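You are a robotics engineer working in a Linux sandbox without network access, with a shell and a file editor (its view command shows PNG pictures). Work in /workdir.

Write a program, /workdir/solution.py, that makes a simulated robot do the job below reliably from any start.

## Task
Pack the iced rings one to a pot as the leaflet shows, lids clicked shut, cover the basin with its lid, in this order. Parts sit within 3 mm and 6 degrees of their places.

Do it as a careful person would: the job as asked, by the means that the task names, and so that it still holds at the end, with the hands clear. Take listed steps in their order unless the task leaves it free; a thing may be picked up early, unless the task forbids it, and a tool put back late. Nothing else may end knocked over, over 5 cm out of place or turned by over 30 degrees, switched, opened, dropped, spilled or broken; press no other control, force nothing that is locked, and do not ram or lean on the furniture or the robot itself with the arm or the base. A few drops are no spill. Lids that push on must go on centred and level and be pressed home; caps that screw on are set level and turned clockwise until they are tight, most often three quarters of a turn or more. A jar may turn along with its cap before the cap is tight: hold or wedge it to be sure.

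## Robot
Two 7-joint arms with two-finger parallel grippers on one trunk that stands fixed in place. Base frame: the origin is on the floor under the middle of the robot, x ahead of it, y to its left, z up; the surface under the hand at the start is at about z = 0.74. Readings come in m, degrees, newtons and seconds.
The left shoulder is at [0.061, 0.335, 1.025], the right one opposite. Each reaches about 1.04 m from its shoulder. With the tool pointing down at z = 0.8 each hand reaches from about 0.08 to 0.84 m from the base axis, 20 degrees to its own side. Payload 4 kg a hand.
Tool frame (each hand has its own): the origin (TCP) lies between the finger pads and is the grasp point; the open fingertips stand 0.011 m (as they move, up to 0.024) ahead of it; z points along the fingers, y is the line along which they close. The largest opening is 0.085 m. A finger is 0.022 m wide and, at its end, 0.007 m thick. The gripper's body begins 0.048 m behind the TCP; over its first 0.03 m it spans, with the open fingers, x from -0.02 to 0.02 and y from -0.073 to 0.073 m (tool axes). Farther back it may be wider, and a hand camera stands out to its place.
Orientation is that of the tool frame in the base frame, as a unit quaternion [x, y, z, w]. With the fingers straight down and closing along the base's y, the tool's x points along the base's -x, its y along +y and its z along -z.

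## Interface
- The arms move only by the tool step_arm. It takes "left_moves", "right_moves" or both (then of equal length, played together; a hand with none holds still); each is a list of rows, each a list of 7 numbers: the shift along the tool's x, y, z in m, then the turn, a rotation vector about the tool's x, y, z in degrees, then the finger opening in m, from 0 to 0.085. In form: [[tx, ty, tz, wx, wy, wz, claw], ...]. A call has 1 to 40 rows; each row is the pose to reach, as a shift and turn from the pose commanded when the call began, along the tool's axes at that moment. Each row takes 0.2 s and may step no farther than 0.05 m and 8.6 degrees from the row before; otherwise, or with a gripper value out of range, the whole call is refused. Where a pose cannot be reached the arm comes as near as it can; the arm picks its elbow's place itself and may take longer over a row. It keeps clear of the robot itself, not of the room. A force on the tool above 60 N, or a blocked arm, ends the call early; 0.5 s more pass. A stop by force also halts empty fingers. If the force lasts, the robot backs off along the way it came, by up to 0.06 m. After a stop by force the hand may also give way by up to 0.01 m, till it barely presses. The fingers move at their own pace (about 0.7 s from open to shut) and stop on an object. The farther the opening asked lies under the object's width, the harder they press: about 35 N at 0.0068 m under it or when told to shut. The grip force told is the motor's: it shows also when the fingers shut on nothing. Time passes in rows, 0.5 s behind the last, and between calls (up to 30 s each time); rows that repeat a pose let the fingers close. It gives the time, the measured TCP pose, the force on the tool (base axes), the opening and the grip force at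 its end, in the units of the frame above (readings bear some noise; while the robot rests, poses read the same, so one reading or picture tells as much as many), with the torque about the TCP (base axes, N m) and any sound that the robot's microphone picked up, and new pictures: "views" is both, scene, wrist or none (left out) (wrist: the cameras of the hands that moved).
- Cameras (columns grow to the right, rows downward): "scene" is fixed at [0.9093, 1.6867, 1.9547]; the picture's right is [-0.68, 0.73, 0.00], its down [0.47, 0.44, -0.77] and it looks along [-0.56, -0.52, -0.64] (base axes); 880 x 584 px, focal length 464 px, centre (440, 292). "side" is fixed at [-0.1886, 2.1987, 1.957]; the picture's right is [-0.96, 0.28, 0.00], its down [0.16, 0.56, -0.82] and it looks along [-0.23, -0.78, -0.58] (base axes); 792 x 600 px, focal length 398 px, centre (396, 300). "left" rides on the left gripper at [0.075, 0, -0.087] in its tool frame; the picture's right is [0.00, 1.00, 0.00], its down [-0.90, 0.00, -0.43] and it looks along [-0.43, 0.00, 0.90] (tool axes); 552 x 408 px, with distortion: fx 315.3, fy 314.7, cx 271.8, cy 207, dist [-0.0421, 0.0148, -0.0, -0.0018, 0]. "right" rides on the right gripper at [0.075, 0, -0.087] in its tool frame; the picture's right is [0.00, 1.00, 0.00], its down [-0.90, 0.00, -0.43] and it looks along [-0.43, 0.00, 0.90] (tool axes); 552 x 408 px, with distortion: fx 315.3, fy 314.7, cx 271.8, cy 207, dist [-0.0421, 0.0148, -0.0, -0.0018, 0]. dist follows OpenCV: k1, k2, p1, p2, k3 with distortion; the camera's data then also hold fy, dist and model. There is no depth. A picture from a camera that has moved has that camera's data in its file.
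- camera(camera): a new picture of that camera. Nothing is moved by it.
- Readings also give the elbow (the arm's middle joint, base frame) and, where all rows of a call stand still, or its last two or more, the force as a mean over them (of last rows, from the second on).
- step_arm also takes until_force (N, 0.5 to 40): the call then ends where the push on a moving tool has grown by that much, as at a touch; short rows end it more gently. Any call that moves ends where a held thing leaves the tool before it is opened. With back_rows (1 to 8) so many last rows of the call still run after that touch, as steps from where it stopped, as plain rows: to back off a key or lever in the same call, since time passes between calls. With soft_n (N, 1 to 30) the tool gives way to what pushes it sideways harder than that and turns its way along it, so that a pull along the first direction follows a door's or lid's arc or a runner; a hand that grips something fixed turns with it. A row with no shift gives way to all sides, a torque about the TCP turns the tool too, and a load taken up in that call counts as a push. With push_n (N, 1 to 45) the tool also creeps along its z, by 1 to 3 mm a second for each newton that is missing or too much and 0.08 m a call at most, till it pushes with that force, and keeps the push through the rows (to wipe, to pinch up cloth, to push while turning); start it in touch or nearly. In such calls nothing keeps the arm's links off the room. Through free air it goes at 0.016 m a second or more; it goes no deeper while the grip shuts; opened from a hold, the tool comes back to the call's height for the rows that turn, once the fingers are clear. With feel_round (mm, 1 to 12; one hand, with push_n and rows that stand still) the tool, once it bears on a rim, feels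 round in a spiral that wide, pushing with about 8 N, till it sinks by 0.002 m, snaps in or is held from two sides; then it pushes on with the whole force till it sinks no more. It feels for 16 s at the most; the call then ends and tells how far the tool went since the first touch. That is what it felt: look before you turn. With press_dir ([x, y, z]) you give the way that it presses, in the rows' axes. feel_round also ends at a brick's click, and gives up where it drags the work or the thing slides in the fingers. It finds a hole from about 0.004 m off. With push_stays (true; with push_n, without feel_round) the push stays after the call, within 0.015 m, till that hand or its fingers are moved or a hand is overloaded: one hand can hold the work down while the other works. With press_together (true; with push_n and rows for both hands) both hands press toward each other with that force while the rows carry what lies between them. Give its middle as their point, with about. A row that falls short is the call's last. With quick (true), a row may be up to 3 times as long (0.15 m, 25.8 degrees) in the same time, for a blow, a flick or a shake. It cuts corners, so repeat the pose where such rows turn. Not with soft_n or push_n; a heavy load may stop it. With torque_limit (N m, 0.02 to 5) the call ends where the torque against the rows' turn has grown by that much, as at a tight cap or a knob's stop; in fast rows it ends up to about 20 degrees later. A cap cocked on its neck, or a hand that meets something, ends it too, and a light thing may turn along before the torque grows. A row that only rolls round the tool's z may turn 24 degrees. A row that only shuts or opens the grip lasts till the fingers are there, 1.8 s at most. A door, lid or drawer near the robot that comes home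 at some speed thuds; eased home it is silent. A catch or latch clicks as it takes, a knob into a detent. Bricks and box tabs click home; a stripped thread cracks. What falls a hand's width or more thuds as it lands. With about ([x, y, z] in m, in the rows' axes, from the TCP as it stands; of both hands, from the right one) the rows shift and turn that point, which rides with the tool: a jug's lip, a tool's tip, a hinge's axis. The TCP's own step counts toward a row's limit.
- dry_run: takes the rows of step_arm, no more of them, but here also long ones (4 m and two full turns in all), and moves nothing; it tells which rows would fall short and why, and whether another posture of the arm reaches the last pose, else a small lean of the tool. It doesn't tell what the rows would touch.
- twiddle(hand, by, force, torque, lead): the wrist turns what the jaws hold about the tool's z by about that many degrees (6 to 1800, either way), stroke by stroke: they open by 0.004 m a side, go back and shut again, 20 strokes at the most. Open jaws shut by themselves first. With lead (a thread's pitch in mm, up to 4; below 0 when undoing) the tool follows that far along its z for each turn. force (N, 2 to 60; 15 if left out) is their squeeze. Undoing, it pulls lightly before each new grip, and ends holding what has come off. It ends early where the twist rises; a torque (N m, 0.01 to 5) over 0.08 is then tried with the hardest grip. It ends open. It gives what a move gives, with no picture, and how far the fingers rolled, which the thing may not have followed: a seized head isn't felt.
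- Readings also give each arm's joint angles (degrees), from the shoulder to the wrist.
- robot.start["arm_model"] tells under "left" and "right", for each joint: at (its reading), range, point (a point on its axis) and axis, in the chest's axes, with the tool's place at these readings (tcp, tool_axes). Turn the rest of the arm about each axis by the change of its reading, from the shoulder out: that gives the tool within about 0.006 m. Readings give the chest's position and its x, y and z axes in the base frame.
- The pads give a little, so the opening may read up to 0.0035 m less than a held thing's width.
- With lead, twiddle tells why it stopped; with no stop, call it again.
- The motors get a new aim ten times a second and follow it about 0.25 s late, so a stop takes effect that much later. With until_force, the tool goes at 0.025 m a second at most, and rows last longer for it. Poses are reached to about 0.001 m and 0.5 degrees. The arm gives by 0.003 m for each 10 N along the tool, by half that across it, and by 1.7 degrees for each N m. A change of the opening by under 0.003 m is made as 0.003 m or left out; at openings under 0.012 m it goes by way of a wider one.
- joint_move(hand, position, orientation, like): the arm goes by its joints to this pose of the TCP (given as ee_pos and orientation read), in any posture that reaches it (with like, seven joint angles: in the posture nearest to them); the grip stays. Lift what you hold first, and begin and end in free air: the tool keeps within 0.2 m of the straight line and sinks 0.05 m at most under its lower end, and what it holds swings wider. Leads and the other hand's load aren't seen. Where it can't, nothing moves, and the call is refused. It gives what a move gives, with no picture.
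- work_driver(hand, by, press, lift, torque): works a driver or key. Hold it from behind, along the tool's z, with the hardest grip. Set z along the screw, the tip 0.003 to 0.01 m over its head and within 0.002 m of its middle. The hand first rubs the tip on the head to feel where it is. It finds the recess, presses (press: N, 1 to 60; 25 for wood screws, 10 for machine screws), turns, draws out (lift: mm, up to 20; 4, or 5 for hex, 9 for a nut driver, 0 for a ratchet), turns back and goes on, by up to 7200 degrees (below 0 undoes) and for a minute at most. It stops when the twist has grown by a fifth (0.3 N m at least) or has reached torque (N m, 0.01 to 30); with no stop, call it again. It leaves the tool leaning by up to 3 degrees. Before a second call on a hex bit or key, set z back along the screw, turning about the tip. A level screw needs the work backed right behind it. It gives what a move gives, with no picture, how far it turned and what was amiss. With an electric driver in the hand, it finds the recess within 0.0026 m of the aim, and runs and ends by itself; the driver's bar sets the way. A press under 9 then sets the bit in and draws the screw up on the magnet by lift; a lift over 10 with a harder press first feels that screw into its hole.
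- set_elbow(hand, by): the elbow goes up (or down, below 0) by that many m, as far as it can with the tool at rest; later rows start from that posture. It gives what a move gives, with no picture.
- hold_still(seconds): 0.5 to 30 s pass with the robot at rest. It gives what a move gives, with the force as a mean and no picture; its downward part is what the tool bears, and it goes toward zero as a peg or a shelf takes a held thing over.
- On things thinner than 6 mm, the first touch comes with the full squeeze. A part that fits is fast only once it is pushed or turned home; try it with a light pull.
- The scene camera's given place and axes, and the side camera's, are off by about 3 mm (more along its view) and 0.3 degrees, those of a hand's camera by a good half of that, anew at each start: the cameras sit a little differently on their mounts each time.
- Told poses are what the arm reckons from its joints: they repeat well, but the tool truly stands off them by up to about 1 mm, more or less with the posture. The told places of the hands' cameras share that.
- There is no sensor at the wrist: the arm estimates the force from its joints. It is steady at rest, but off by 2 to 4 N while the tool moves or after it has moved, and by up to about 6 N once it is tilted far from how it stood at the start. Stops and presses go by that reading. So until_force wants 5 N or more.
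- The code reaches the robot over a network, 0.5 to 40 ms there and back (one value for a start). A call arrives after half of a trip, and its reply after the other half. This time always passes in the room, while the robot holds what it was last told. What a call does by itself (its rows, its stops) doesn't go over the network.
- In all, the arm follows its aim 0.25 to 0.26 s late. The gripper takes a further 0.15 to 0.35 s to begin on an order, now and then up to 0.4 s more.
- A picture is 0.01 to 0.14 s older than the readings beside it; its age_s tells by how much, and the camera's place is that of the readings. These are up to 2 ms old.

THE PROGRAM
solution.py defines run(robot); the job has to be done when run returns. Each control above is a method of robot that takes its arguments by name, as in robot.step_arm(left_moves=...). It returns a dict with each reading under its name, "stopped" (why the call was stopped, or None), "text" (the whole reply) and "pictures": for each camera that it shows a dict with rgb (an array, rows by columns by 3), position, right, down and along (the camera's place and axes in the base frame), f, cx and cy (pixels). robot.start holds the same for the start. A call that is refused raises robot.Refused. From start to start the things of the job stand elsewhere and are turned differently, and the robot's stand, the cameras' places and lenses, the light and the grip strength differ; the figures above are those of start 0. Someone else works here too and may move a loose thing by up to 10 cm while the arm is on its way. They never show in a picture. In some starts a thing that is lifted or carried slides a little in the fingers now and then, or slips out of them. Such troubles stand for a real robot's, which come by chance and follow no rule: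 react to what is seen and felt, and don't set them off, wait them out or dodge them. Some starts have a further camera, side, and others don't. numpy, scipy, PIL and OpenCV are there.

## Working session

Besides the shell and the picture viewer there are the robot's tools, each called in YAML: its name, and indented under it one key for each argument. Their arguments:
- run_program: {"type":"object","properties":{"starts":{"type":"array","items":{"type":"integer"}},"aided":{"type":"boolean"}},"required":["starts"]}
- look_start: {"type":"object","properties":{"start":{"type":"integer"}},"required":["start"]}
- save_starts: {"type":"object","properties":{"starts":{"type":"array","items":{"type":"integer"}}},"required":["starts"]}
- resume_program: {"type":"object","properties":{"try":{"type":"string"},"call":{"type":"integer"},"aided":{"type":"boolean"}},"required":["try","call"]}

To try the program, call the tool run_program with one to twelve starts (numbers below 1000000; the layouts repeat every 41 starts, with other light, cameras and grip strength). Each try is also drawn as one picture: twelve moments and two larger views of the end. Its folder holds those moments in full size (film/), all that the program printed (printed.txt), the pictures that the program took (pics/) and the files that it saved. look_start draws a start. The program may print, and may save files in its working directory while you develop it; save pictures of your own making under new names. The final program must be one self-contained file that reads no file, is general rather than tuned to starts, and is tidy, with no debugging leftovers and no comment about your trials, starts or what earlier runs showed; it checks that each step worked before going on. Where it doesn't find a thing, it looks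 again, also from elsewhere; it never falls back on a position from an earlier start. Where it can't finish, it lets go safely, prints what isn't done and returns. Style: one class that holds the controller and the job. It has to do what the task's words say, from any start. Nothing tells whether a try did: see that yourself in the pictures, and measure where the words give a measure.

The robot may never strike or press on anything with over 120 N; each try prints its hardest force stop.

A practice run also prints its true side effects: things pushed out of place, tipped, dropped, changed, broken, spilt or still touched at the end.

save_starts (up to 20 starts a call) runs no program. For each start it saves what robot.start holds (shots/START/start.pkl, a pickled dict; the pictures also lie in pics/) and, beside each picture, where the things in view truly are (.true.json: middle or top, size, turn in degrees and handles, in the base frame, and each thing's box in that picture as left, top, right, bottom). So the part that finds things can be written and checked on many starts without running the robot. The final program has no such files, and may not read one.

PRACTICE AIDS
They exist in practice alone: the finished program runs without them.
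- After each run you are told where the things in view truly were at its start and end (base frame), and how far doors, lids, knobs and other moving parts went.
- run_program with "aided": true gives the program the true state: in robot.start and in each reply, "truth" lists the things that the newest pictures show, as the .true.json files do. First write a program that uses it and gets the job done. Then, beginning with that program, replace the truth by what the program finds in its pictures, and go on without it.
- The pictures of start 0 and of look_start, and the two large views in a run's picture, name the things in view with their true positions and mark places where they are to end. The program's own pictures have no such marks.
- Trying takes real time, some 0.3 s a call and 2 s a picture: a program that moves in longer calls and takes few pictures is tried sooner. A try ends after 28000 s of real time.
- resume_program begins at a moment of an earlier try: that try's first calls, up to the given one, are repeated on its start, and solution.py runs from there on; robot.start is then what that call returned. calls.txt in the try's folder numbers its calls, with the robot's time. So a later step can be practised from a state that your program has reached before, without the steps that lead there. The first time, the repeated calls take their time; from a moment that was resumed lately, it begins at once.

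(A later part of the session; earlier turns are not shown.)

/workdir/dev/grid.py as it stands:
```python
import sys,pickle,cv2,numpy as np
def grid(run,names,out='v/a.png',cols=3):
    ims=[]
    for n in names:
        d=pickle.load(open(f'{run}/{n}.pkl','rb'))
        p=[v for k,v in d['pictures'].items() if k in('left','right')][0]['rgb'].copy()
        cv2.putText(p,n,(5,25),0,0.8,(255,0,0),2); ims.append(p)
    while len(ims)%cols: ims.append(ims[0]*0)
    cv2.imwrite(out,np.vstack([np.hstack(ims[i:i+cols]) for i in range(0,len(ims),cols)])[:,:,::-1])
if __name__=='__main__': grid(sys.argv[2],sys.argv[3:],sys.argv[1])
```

View /workdir/v/a.png

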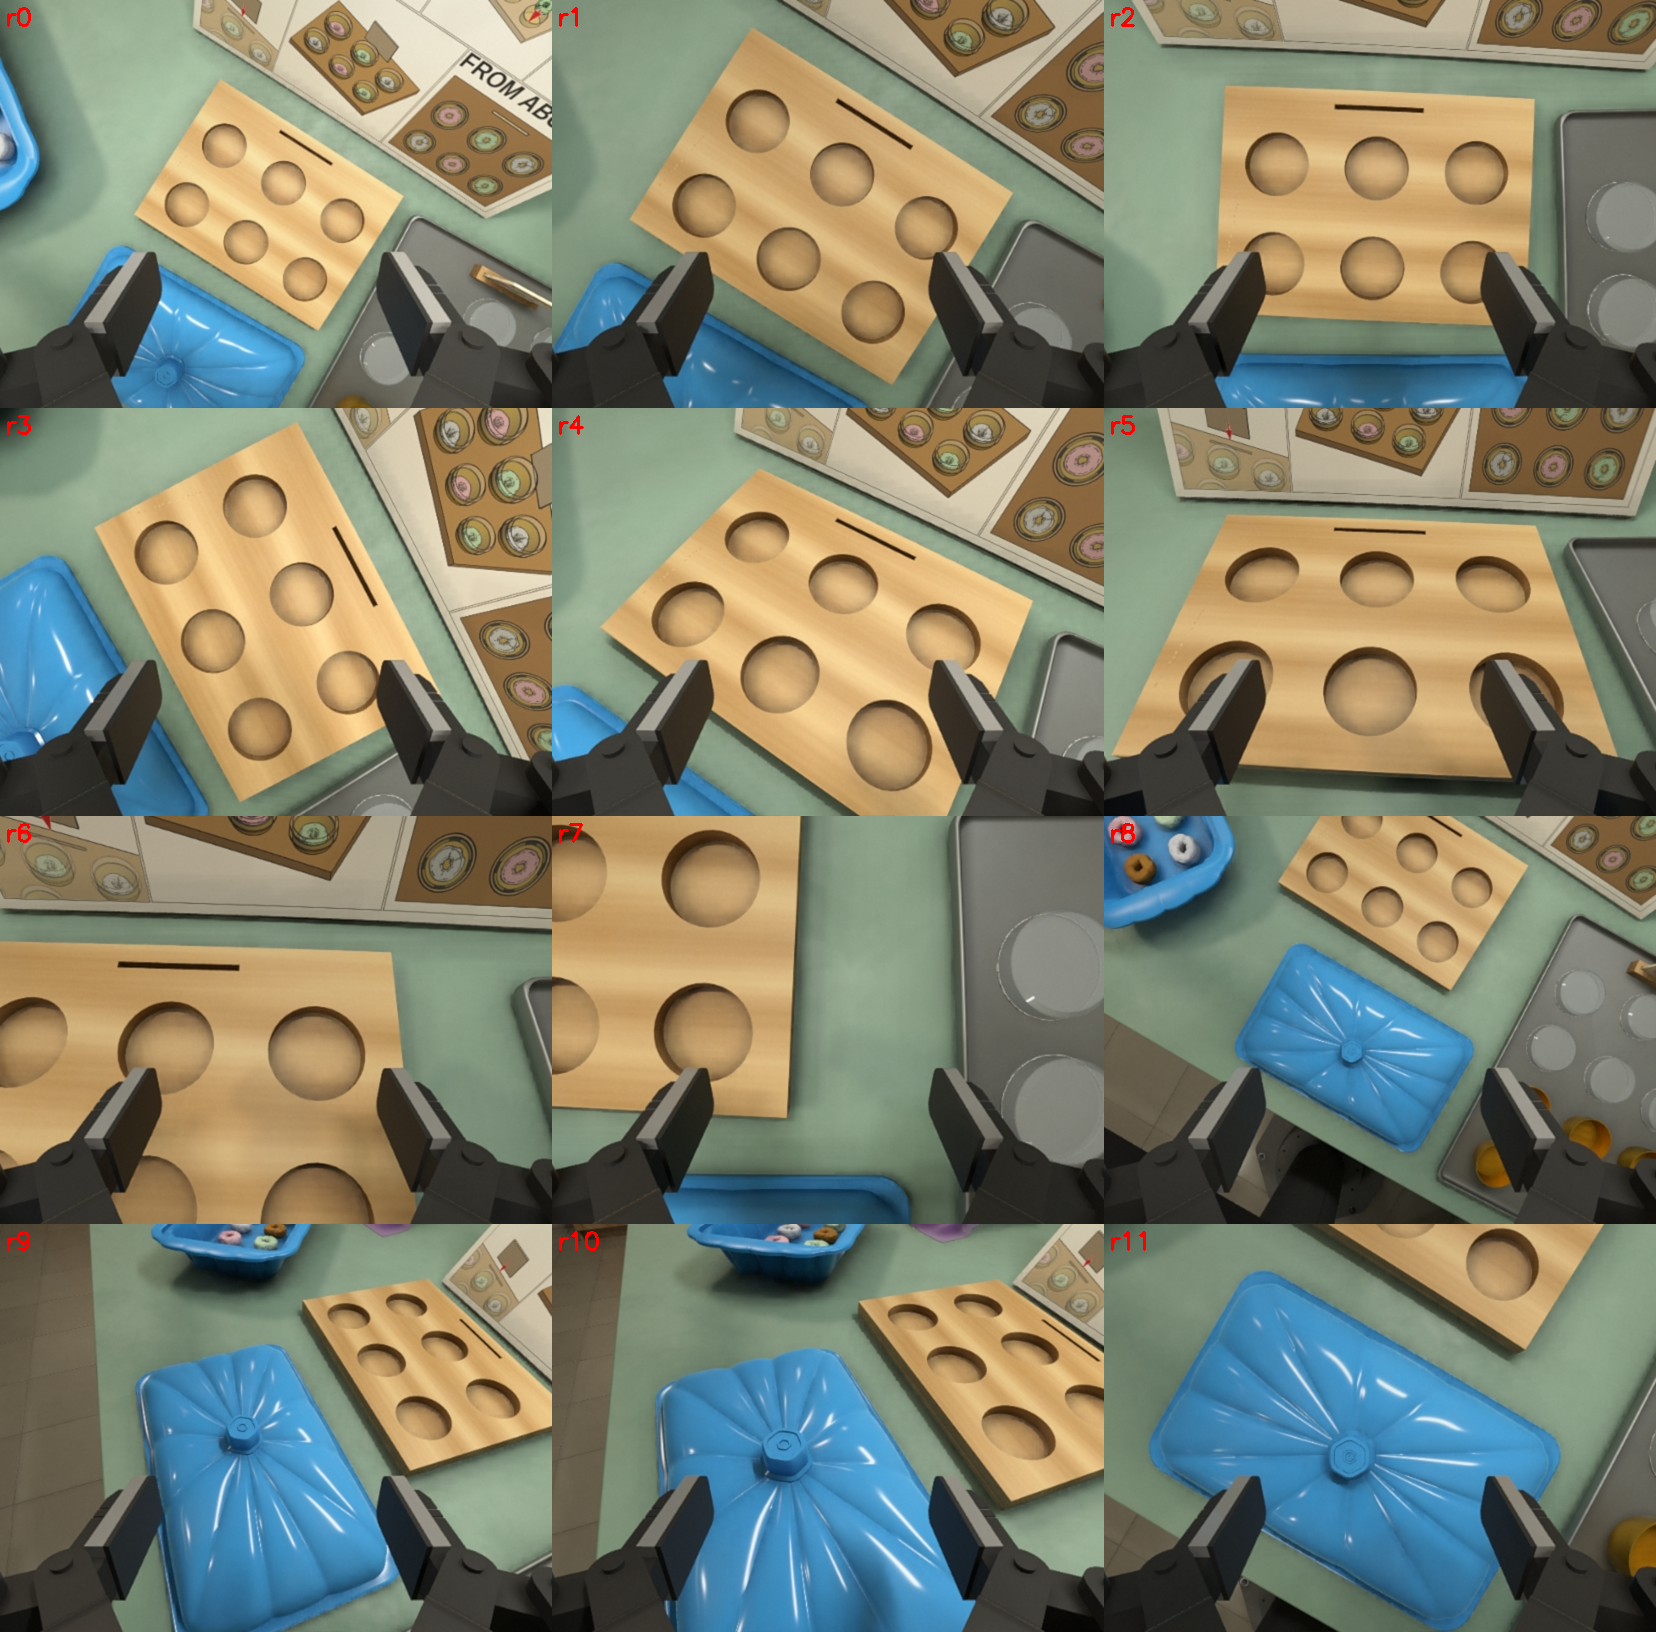

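View /workdir/v/b.png

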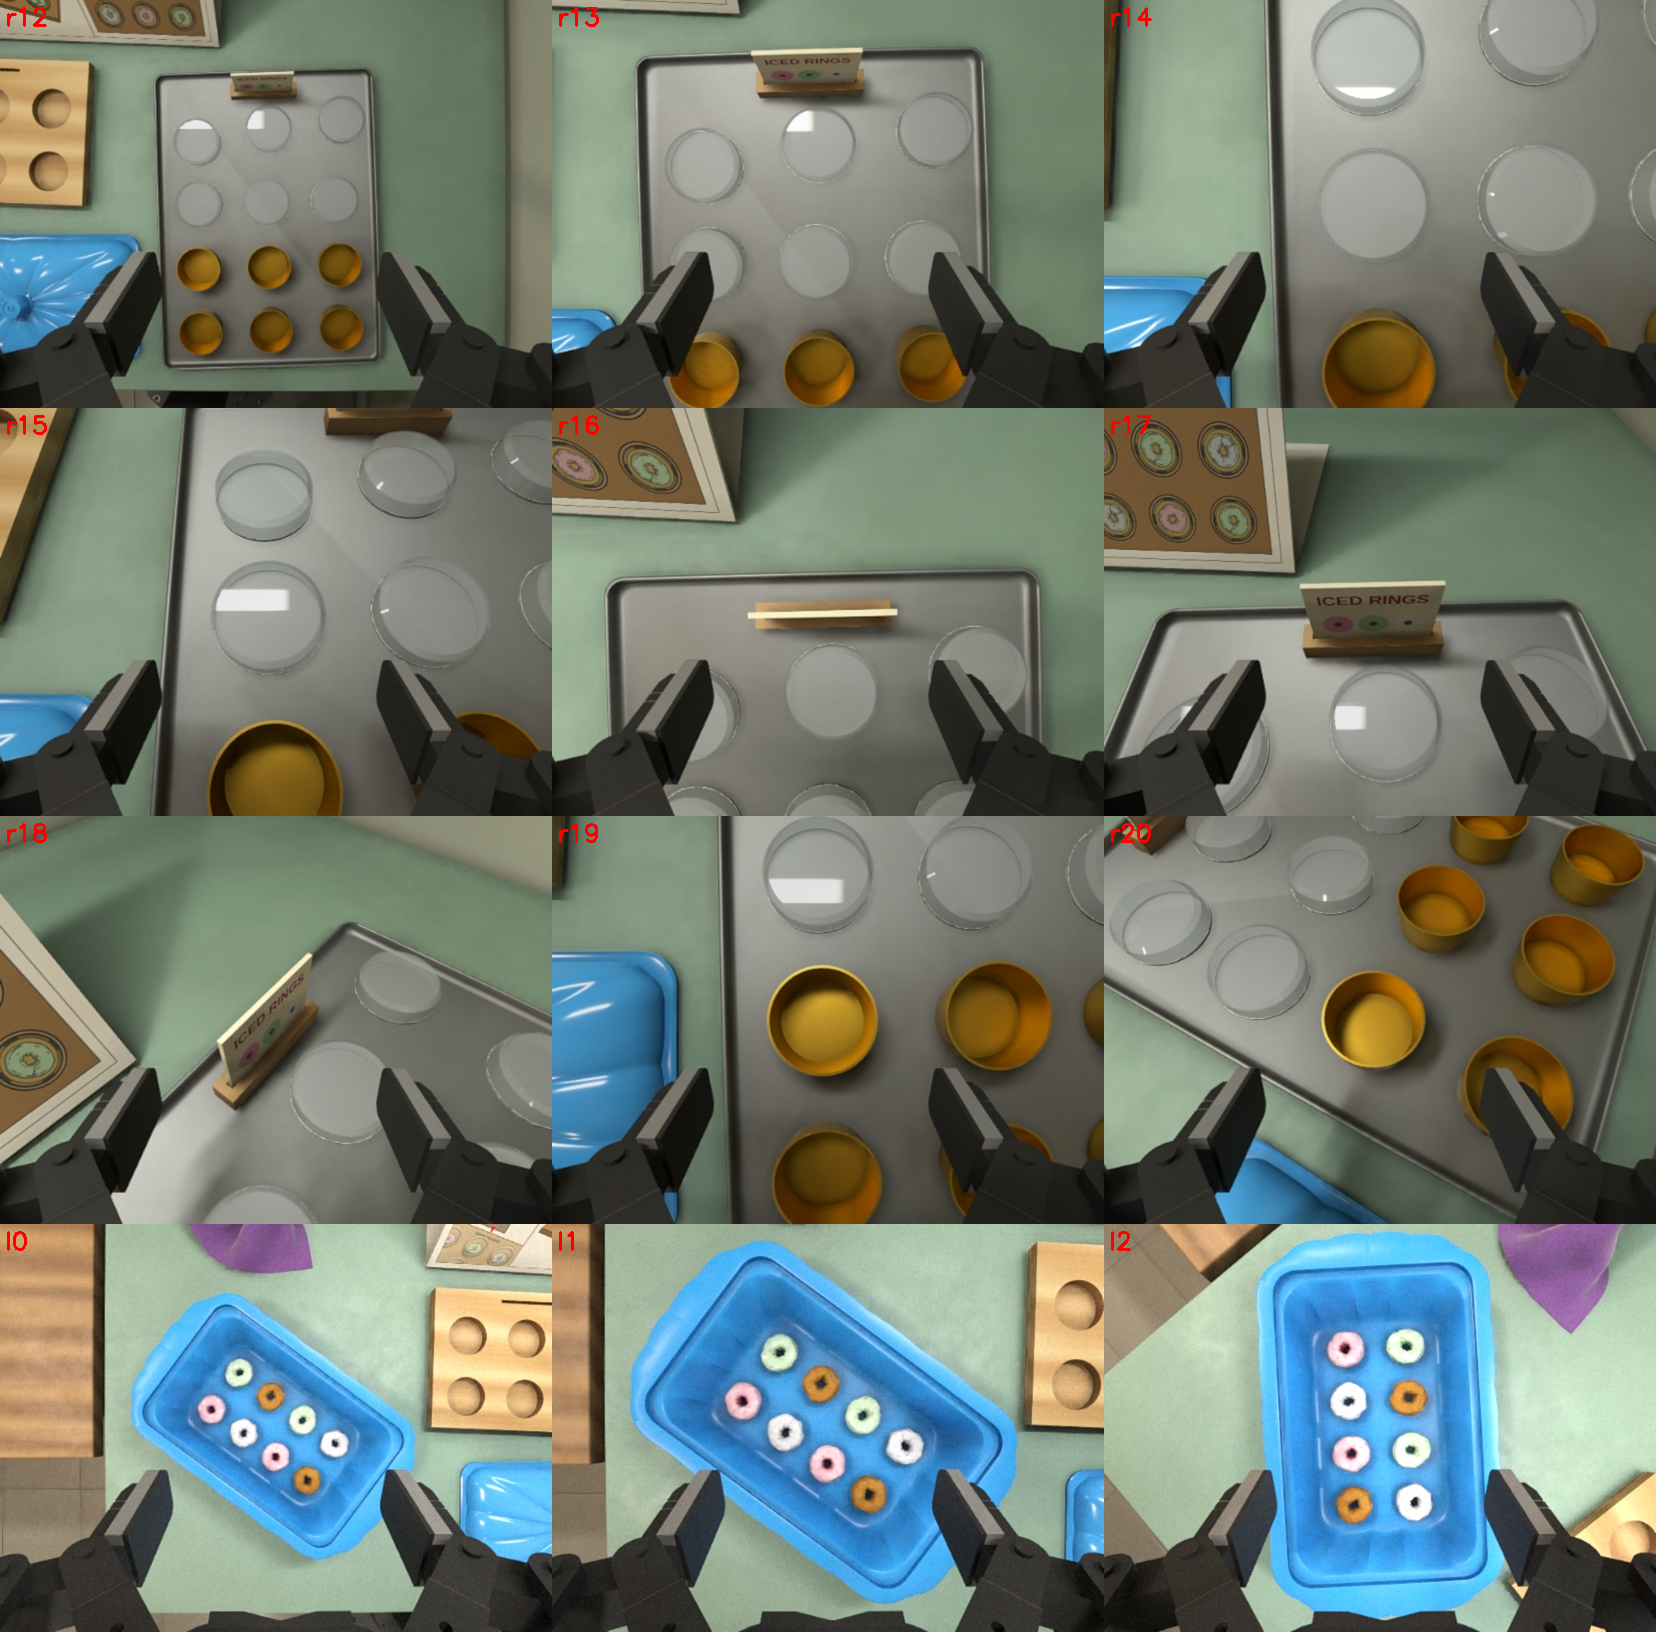

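```bash
cd /workdir; python3 dev/grid.py v/a.png runs/007_start0 a1 a20 a21 a3 a4 b0 b1 b2 b3 b4 c0 c1 c2 c3 c4; cat runs/007_start0/printed.txt | cut -c1-260; sed -n '/^def run/,$p' runs/007_start0/solution.py
```

```text
l t 9.7 p [0.4205 0.5002 0.9994] err [ 0.5  0.2 -0.6] ang 0.26 F [-1.8, -0.6, 0.9] w 0.0851 0.1 q [-31   9  -2 106  -6  56  32]  
r t 18.3 p [ 0.4499 -0.2002  1.0003] err [-0.1 -0.2  0.3] ang 0.27 F [-1.6, 0.9, -0.8] w 0.0851 0.0 q [ 21  10   0 105   4  56 -23]  
r t 20.2 p [ 0.5018 -0.1319  0.8341] err [-0.5  0.1 -0.1] ang 0.33 F [-0.3, 0.8, -0.5] w 0.0685 0.2 q [ 56  33  30 125  31   1 -65]  
r t 22.1 p [ 0.5031 -0.132   0.7844] err [0.8 0.  0.2] ang 0.37 F [-1.3, 0.2, -1.2] w 0.0685 0.0 q [ 59  42  34 126  28  -9 -66]  
r t 24.3 p [ 0.5031 -0.1319  0.7846] err [0.  0.1 0.2] ang 0.0 F [-1.2, 0.4, -0.8] w 0.0515 5.8 q [ 59  42  34 126  28  -9 -66]  
r t 25.6 p [ 0.5024 -0.1324  0.8539] err [ 0.1 -0.4 -0.3] ang 0.19 F [-0.3, 0.6, -1.4] w 0.0515 6.2 q [ 55  30  28 124  30   5 -63]  
{'name': 'biscuit pot', 'centre': [0.502, -0.132, 0.826], 'size': [0.053, 0.052, 0.025], 'yaw': -88.0, 'tilt': 0, 'foot_top_z': [0.813, 0.839]}
r t 27.5 p [0.6163 0.0032 0.8354] err [-0.3  0.7  0.2] ang 0.22 F [-0.9, 0.7, -1.2] w 0.0515 5.0 q [ 28  43  -7  95  34  15 -38]  
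[0.6172385  0.00279371 0.762     ] {'name': 'biscuit pot', 'centre': [0.617, 0.003, 0.807], 'size': [0.053, 0.052, 0.025], 'yaw': -63.0, 'tilt': 0, 'foot_top_z': [0.795, 0.82]}
r t 28.6 p [0.6156 0.0026 0.8048] err [-1.   0.1 -0.4] ang 0.22 F [-0.6, 1.3, -1.1] w 0.0515 5.6 q [ 31  46  -3  96  35  10 -40]  
[0.6172385  0.00279371 0.762     ] {'name': 'biscuit pot', 'centre': [0.616, 0.003, 0.777], 'size': [0.053, 0.052, 0.025], 'yaw': -63.0, 'tilt': 0, 'foot_top_z': [0.764, 0.789]}
r t 31.0 p [0.6175 0.003  0.7863] err [0.9 0.5 5.1] ang 0.33 F [-1.9, 1.3, -1.1] w 0.0512 7.5 q [ 32  48   0  97  34   7 -40] stopped in row 8 (right hand): the force on the tool changed by as much as was asked; the commanded pose now lies on the row's line, a
r t 32.1 p [0.6165 0.0031 0.7862] err [-1.   0.1 -0.1] ang 0.77 F [-1.8, 1.3, -0.8] w 0.0512 6.8 q [ 32  48  -1  96  34   8 -41]  
{'name': 'biscuit pot', 'centre': [0.616, 0.003, 0.76], 'size': [0.053, 0.052, 0.025], 'yaw': -63.0, 'tilt': 0, 'foot_top_z': [0.747, 0.773]}
r t 34.0 p [0.6165 0.0031 0.7862] err [0. 0. 0.] ang 0.0 F [-1.7, 1.3, -0.8] w 0.0643 0.1 q [ 32  48  -1  96  34   8 -41]  
r t 35.1 p [0.6167 0.0023 0.8261] err [ 0.1 -0.2  0.9] ang 0.33 F [-1.4, 0.2, 0.0] w 0.0643 0.0 q [ 29  43  -5  96  34  12 -38]  
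{'name': 'biscuit pot', 'centre': [0.617, 0.003, 0.759], 'size': [0.053, 0.052, 0.025], 'yaw': -63.0, 'tilt': 0, 'foot_top_z': [0.747, 0.772]}
r t 37.2 p [ 0.5502 -0.2013  0.8993] err [ 0.2 -1.3 -0.7] ang 0.68 F [-1.1, 0.2, -1.1] w 0.0643 0.1 q [ 26  23   7 119  31  12 -48]  
l t 39.3 p [0.5849 0.514  0.8731] err [0.6 0.2 0.8] ang 0.09 F [-0.6, -2.9, -0.4] w 0.0506 0.0 q [-43  39 -18  92 -19  41  80]  
l t 42.5 p [0.5837 0.5137 0.7721] err [-0.6 -0.1 -0.2] ang 0.17 F [-0.5, -0.5, 1.7] w 0.0506 0.1 q [-44  50 -19  96 -19  28  86]  
l t 44.6 p [0.5836 0.5136 0.7719] err [-0.1 -0.1 -0.2] ang 0.11 F [-1.8, -1.1, 0.1] w 0.0365 9.2 q [-44  50 -19  96 -19  28  86]  
{'name': 'iced ring', 'centre': [0.583, 0.513, 0.751], 'size': [0.037, 0.037, 0.015], 'yaw': -116.0, 'tilt': 0, 'foot_top_z': [0.743, 0.758]}
l t 46.7 p [0.5836 0.5136 0.7719] err [0. 0. 0.] ang 0.0 F [-1.8, -1.1, 0.1] w 0.0365 19.0 q [-44  50 -19  96 -19  28  86]  
l t 48.2 p [0.5842 0.5131 0.8721] err [-0.1 -0.7 -0.2] ang 0.09 F [-0.8, 0.4, -1.1] w 0.0365 19.8 q [-44  39 -18  93 -18  40  80]  
{'name': 'iced ring', 'centre': [0.584, 0.513, 0.851], 'size': [0.037, 0.037, 0.015], 'yaw': -116.0, 'tilt': 0, 'foot_top_z': [0.843, 0.858]}
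l t 51.7 p [0.6173 0.0027 0.8734] err [-0.  -0.1 -0.9] ang 0.51 F [-0.3, -2.3, -0.3] w 0.0365 20.0 q [ 38  40  12  89 -16  27  13]  
{'name': 'iced ring', 'centre': [0.617, 0.003, 0.852], 'size': [0.037, 0.037, 0.015], 'yaw': -110.0, 'tilt': 0, 'foot_top_z': [0.844, 0.859]}
l t 53.0 p [0.617  0.0031 0.7994] err [-0.3  0.3  0.1] ang 0.33 F [-0.9, -2.1, -0.3] w 0.0365 19.3 q [ 35  46   8  92 -18  18  14]  
{'name': 'iced ring', 'centre': [0.617, 0.003, 0.778], 'size': [0.037, 0.037, 0.015], 'yaw': -109.0, 'tilt': 0, 'foot_top_z': [0.77, 0.785]}
l t 55.1 p [0.617  0.0031 0.7994] err [0. 0. 0.] ang 0.0 F [-0.9, -2.1, -0.3] w 0.0461 0.1 q [ 35  46   8  92 -18  18  14]  
l t 56.3 p [0.6174 0.0026 0.8395] err [ 0.1 -0.2  0.2] ang 0.33 F [-2.3, -2.5, -0.4] w 0.0461 0.0 q [ 36  43  10  90 -17  23  13]  
{'name': 'iced ring', 'centre': [0.617, 0.002, 0.758], 'size': [0.037, 0.037, 0.015], 'yaw': -105.0, 'tilt': 0, 'foot_top_z': [0.751, 0.766]} {'name': 'biscuit pot', 'centre': [0.617, 0.003, 0.759], 'size': [0.053, 0.052, 0.025], 'yaw': -63.0, 'tilt': 0, 'foot
l t 59.9 p [0.5033 0.4502 0.9491] err [ 3.3  0.2 -0.9] ang 0.59 F [-1.5, -1.7, -0.1] w 0.0851 0.0 q [ -7  15  16 113 -20  36  37]  
r t 61.4 p [ 0.582  -0.1303  0.819 ] err [ 0.1 -0.3 -0.2] ang 0.31 F [-1.2, 0.6, -1.2] w 0.0723 0.1 q [ 42  39  20 112  30   4 -59]  
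r t 63.3 p [ 0.5819 -0.1304  0.7697] err [ 0.  -0.4  0.5] ang 0.29 F [-0.1, 0.3, -0.5] w 0.0723 0.0 q [ 45  46  24 113  28  -3 -60]  
r t 65.7 p [ 0.5819 -0.1304  0.7697] err [0. 0. 0.] ang 0.0 F [-0.1, 0.3, -0.4] w 0.0592 20.6 q [ 45  46  24 113  28  -3 -60]  
r t 67.0 p [ 0.5824 -0.1305  0.8389] err [ 0.5 -0.5 -0.3] ang 0.34 F [-1.4, 1.3, 0.2] w 0.0592 20.4 q [ 38  36  15 111  35   9 -62]  
{'name': 'pot lid', 'centre': [0.583, -0.131, 0.821], 'size': [0.059, 0.059, 0.016], 'yaw': -88.0, 'tilt': 1, 'foot_top_z': [0.813, 0.83]}
r t 68.7 p [0.6166 0.0033 0.8272] err [-0.3  0.3  0. ] ang 0.39 F [-2.4, 0.1, -1.1] w 0.0592 20.8 q [ 28  44  -8  95  38  15 -42]  
{'name': 'pot lid', 'centre': [0.617, 0.003, 0.81], 'size': [0.059, 0.059, 0.016], 'yaw': -63.0, 'tilt': 1, 'foot_top_z': [0.801, 0.818]}
r t 69.8 p [0.6163 0.0032 0.8007] err [-0.6  0.2 -0.5] ang 0.21 F [-1.9, 0.7, 0.3] w 0.0592 20.5 q [ 30  46  -3  96  39  10 -44]  
{'name': 'pot lid', 'centre': [0.617, 0.003, 0.783], 'size': [0.059, 0.059, 0.016], 'yaw': -63.0, 'tilt': 1, 'foot_top_z': [0.775, 0.792]}
r t 71.3 p [0.6167 0.0031 0.7986] err [ 0.4 -0.1 -0.1] ang 0.21 F [-2.6, 0.3, 0.0] w 0.0592 20.6 q [ 31  46  -3  96  39   9 -44]  
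{'name': 'pot lid', 'centre': [0.617, 0.003, 0.781], 'size': [0.059, 0.059, 0.016], 'yaw': -63.0, 'tilt': 1, 'foot_top_z': [0.773, 0.79]}
r t 72.8 p [0.617  0.003  0.7968] err [ 0.3 -0.1  0.2] ang 0.46 F [-2.3, 0.8, 0.0] w 0.0592 20.0 q [ 30  47  -4  96  39   9 -44]  
{'name': 'pot lid', 'centre': [0.617, 0.003, 0.779], 'size': [0.059, 0.059, 0.016], 'yaw': -63.0, 'tilt': 1, 'foot_top_z': [0.771, 0.788]}
r t 74.3 p [0.6167 0.0034 0.7949] err [-0.3  0.4  0.1] ang 0.32 F [-1.8, 0.5, -0.7] w 0.0592 19.9 q [ 30  47  -4  96  39  10 -44]  
{'name': 'pot lid', 'centre': [0.617, 0.003, 0.777], 'size': [0.059, 0.059, 0.016], 'yaw': -63.0, 'tilt': 1, 'foot_top_z': [0.769, 0.786]}
r t 75.8 p [0.6167 0.0033 0.7929] err [ 0.  -0.1  0. ] ang 0.38 F [-1.5, 0.5, -0.6] w 0.0592 20.5 q [ 32  47  -2  96  39   9 -45]  
{'name': 'pot lid', 'centre': [0.617, 0.003, 0.775], 'size': [0.059, 0.059, 0.016], 'yaw': -63.0, 'tilt': 1, 'foot_top_z': [0.767, 0.784]}
r t 77.3 p [0.617  0.0039 0.7923] err [0.3 0.6 1.4] ang 0.16 F [-2.0, 0.4, 2.8] w 0.0592 19.5 q [ 31  47  -3  96  39   9 -44]  
{'name': 'pot lid', 'centre': [0.618, 0.004, 0.775], 'size': [0.059, 0.059, 0.016], 'yaw': -63.0, 'tilt': 0, 'foot_top_z': [0.767, 0.783]}
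r t 78.9 p [0.617  0.0039 0.7922] err [0.  0.  1.9] ang 0.21 F [-1.7, 0.7, 3.9] w 0.0592 20.2 q [ 31  47  -2  96  39   9 -44]  
{'name': 'pot lid', 'centre': [0.618, 0.004, 0.775], 'size': [0.059, 0.059, 0.016], 'yaw': -63.0, 'tilt': 0, 'foot_top_z': [0.767, 0.783]}
r t 80.4 p [0.6173 0.004  0.7921] err [0.3 0.1 1.9] ang 0.29 F [-2.6, -0.1, 6.7] w 0.0592 19.9 q [ 31  47  -3  96  39   8 -44]  
{'name': 'pot lid', 'centre': [0.618, 0.004, 0.775], 'size': [0.059, 0.059, 0.016], 'yaw': -63.0, 'tilt': 1, 'foot_top_z': [0.766, 0.783]}
r t 81.9 p [0.6177 0.0043 0.7919] err [0.4 0.3 1.8] ang 0.11 F [-3.6, -0.8, 9.3] w 0.0592 19.8 q [ 31  47  -3  96  39   9 -44]  
{'name': 'pot lid', 'centre': [0.618, 0.004, 0.775], 'size': [0.059, 0.059, 0.016], 'yaw': -63.0, 'tilt': 1, 'foot_top_z': [0.766, 0.783]}
r t 83.4 p [0.6177 0.0041 0.7918] err [ 0.  -0.2  1.9] ang 0.33 F [-3.5, -0.4, 11.7] w 0.0592 20.6 q [ 31  47  -2  96  39   8 -44]  
{'name': 'pot lid', 'centre': [0.618, 0.004, 0.774], 'size': [0.059, 0.059, 0.016], 'yaw': -63.0, 'tilt': 1, 'foot_top_z': [0.766, 0.783]}
r t 84.9 p [0.6181 0.0043 0.7916] err [0.4 0.2 1.8] ang 0.42 F [-4.1, -0.9, 14.4] w 0.0592 20.9 q [ 31  47  -3  96  39  10 -44]  
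{'name': 'pot lid', 'centre': [0.619, 0.004, 0.774], 'size': [0.059, 0.059, 0.016], 'yaw': -63.0, 'tilt': 1, 'foot_top_z': [0.766, 0.783]}
r t 87.5 p [0.6178 0.004  0.7928] err [-0.3 -0.3  1.2] ang 0.11 F [-1.0, 1.2, -0.1] w 0.0678 0.0 q [ 31  47  -3  96  38  10 -44]  
r t 88.8 p [0.616  0.0018 0.8352] err [ -0.9  -1.2 -12. ] ang 0.6 F [-1.6, 0.5, -1.5] w 0.0678 0.1 q [ 27  43  -9  95  37  16 -40]  
{'name': 'pot lid', 'centre': [0.618, 0.004, 0.775], 'size': [0.059, 0.059, 0.016], 'yaw': -63.0, 'tilt': 0, 'foot_top_z': [0.767, 0.783]} {'name': 'biscuit pot', 'centre': [0.618, 0.004, 0.759], 'size': [0.053, 0.052, 0.025], 'yaw': -64.0, 'tilt': 0, 'foot_to
def run(robot):
    b=B(robot); Z=np.array([0,0,1.])
    b.jm('left',[0.42,0.5,1.0],tool(0,10),[0,15,0,100,0,55,0])
    b.jm('right',[0.45,-0.2,1.0],tool(0,10),[0,15,0,100,0,55,0])
    R=tool(0,30); p=np.array([.503,-.132,.761])
    b.snap('right','a0',tcp(p,R,.052)+.05*Z,R,.068)
    p[:2]=th(b,'biscuit pot',p)['centre'][:2]
    b.go('right',[(tcp(p,R,.052),R,None,.01)],hold=2)
    b.go('right',[(None,None,.049)],hold=5)
    b.snap('right','a1',tcp(p,R,.052)+.07*Z,R); print(th(b,'biscuit pot',p))
    R=tool(25,30)
    for k in range(2):
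        q=np.r_[well(b,0,-1),.762]
        b.snap('right',f'a2{k}',tcp(q,R,.052)+(.05,.02)[k]*Z,R); print(q,th(b,'biscuit pot',q))
    b.go('right',[(tcp(q,R,.052)-.004*Z,R,None,.003)],until_force=6)
    b.snap('right','a3'); print(th(b,'biscuit pot',q))
    b.go('right',[(None,None,.064)],hold=4)
    b.snap('right','a4',tcp(q,R,.052)+.04*Z,R); pot=th(b,'biscuit pot',q); print(pot)
    b.go('right',[(tcp(q,R,.052)+.12*Z,R,None),([.55,-.2,.9],tool(0,30),None)])
    R=tool(-37,25); p=np.array([.584,.514,.747])
    b.snap('left','b0',tcp(p,R,.036)+.1*Z,R,.05)
    b.go('left',[(tcp(p,R,.036),R,None,.01)],hold=2,views='wrist'); b.save('b00')
    b.go('left',[(None,None,.034)],hold=5); print(th(b,'iced ring',p))
    b.go('left',[(None,None,.031)],hold=5)
    b.snap('left','b1',tcp(p,R,.036)+.1*Z,R); print(th(b,'iced ring',p))
    R=tool(-30,25); q=np.r_[pot['centre'][:2],pot['foot_top_z'][1]+.002]
    b.snap('left','b2',tcp(q,R,.036)+.075*Z,R); print(th(b,'iced ring',q))
    b.snap('left','b3',tcp(q,R,.036),R); print(th(b,'iced ring',q))
    b.go('left',[(None,None,.046)],hold=5)
    b.snap('left','b4',tcp(q,R,.036)+.04*Z,R); print(th(b,'iced ring',q),th(b,'biscuit pot',q))
    b.go('left',[([.5,.45,.95],tool(0,20),.085)])
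    R=tool(0,30); p=np.array([.582,-.130,.747])
    b.snap('right','c0',tcp(p,R,.058)+.05*Z,R,.072)
    b.go('right',[(tcp(p,R,.058),R,None,.01)],hold=2)
    b.go('right',[(None,None,.054)],hold=5)
    b.snap('right','c1',tcp(p,R,.058)+.07*Z,R); print(th(b,'pot lid',p))
    R=tool(25,30); q[2]=pot['foot_top_z'][1]+.003
    b.snap('right','c2',tcp(q,R,.058)+.03*Z,R); print(th(b,'pot lid',q))
    b.snap('right','c3',tcp(q,R,.058)+.004*Z,R); print(th(b,'pot lid',q))
    for k in range(10):
        b.go('right',[(b.meas('right')[0]-.002*Z,R,None,.001)],hold=2,views='wrist'); print(th(b,'pot lid',q))
        if b.last['right_contact_force'][2]>25: break
    b.save('c4')
    b.go('right',[(None,None,.068)],hold=4)
    b.snap('right','c5',tcp(q,R,.058)+.05*Z,R); print(th(b,'pot lid',q),th(b,'biscuit pot',q),th(b,'iced ring',q))
```

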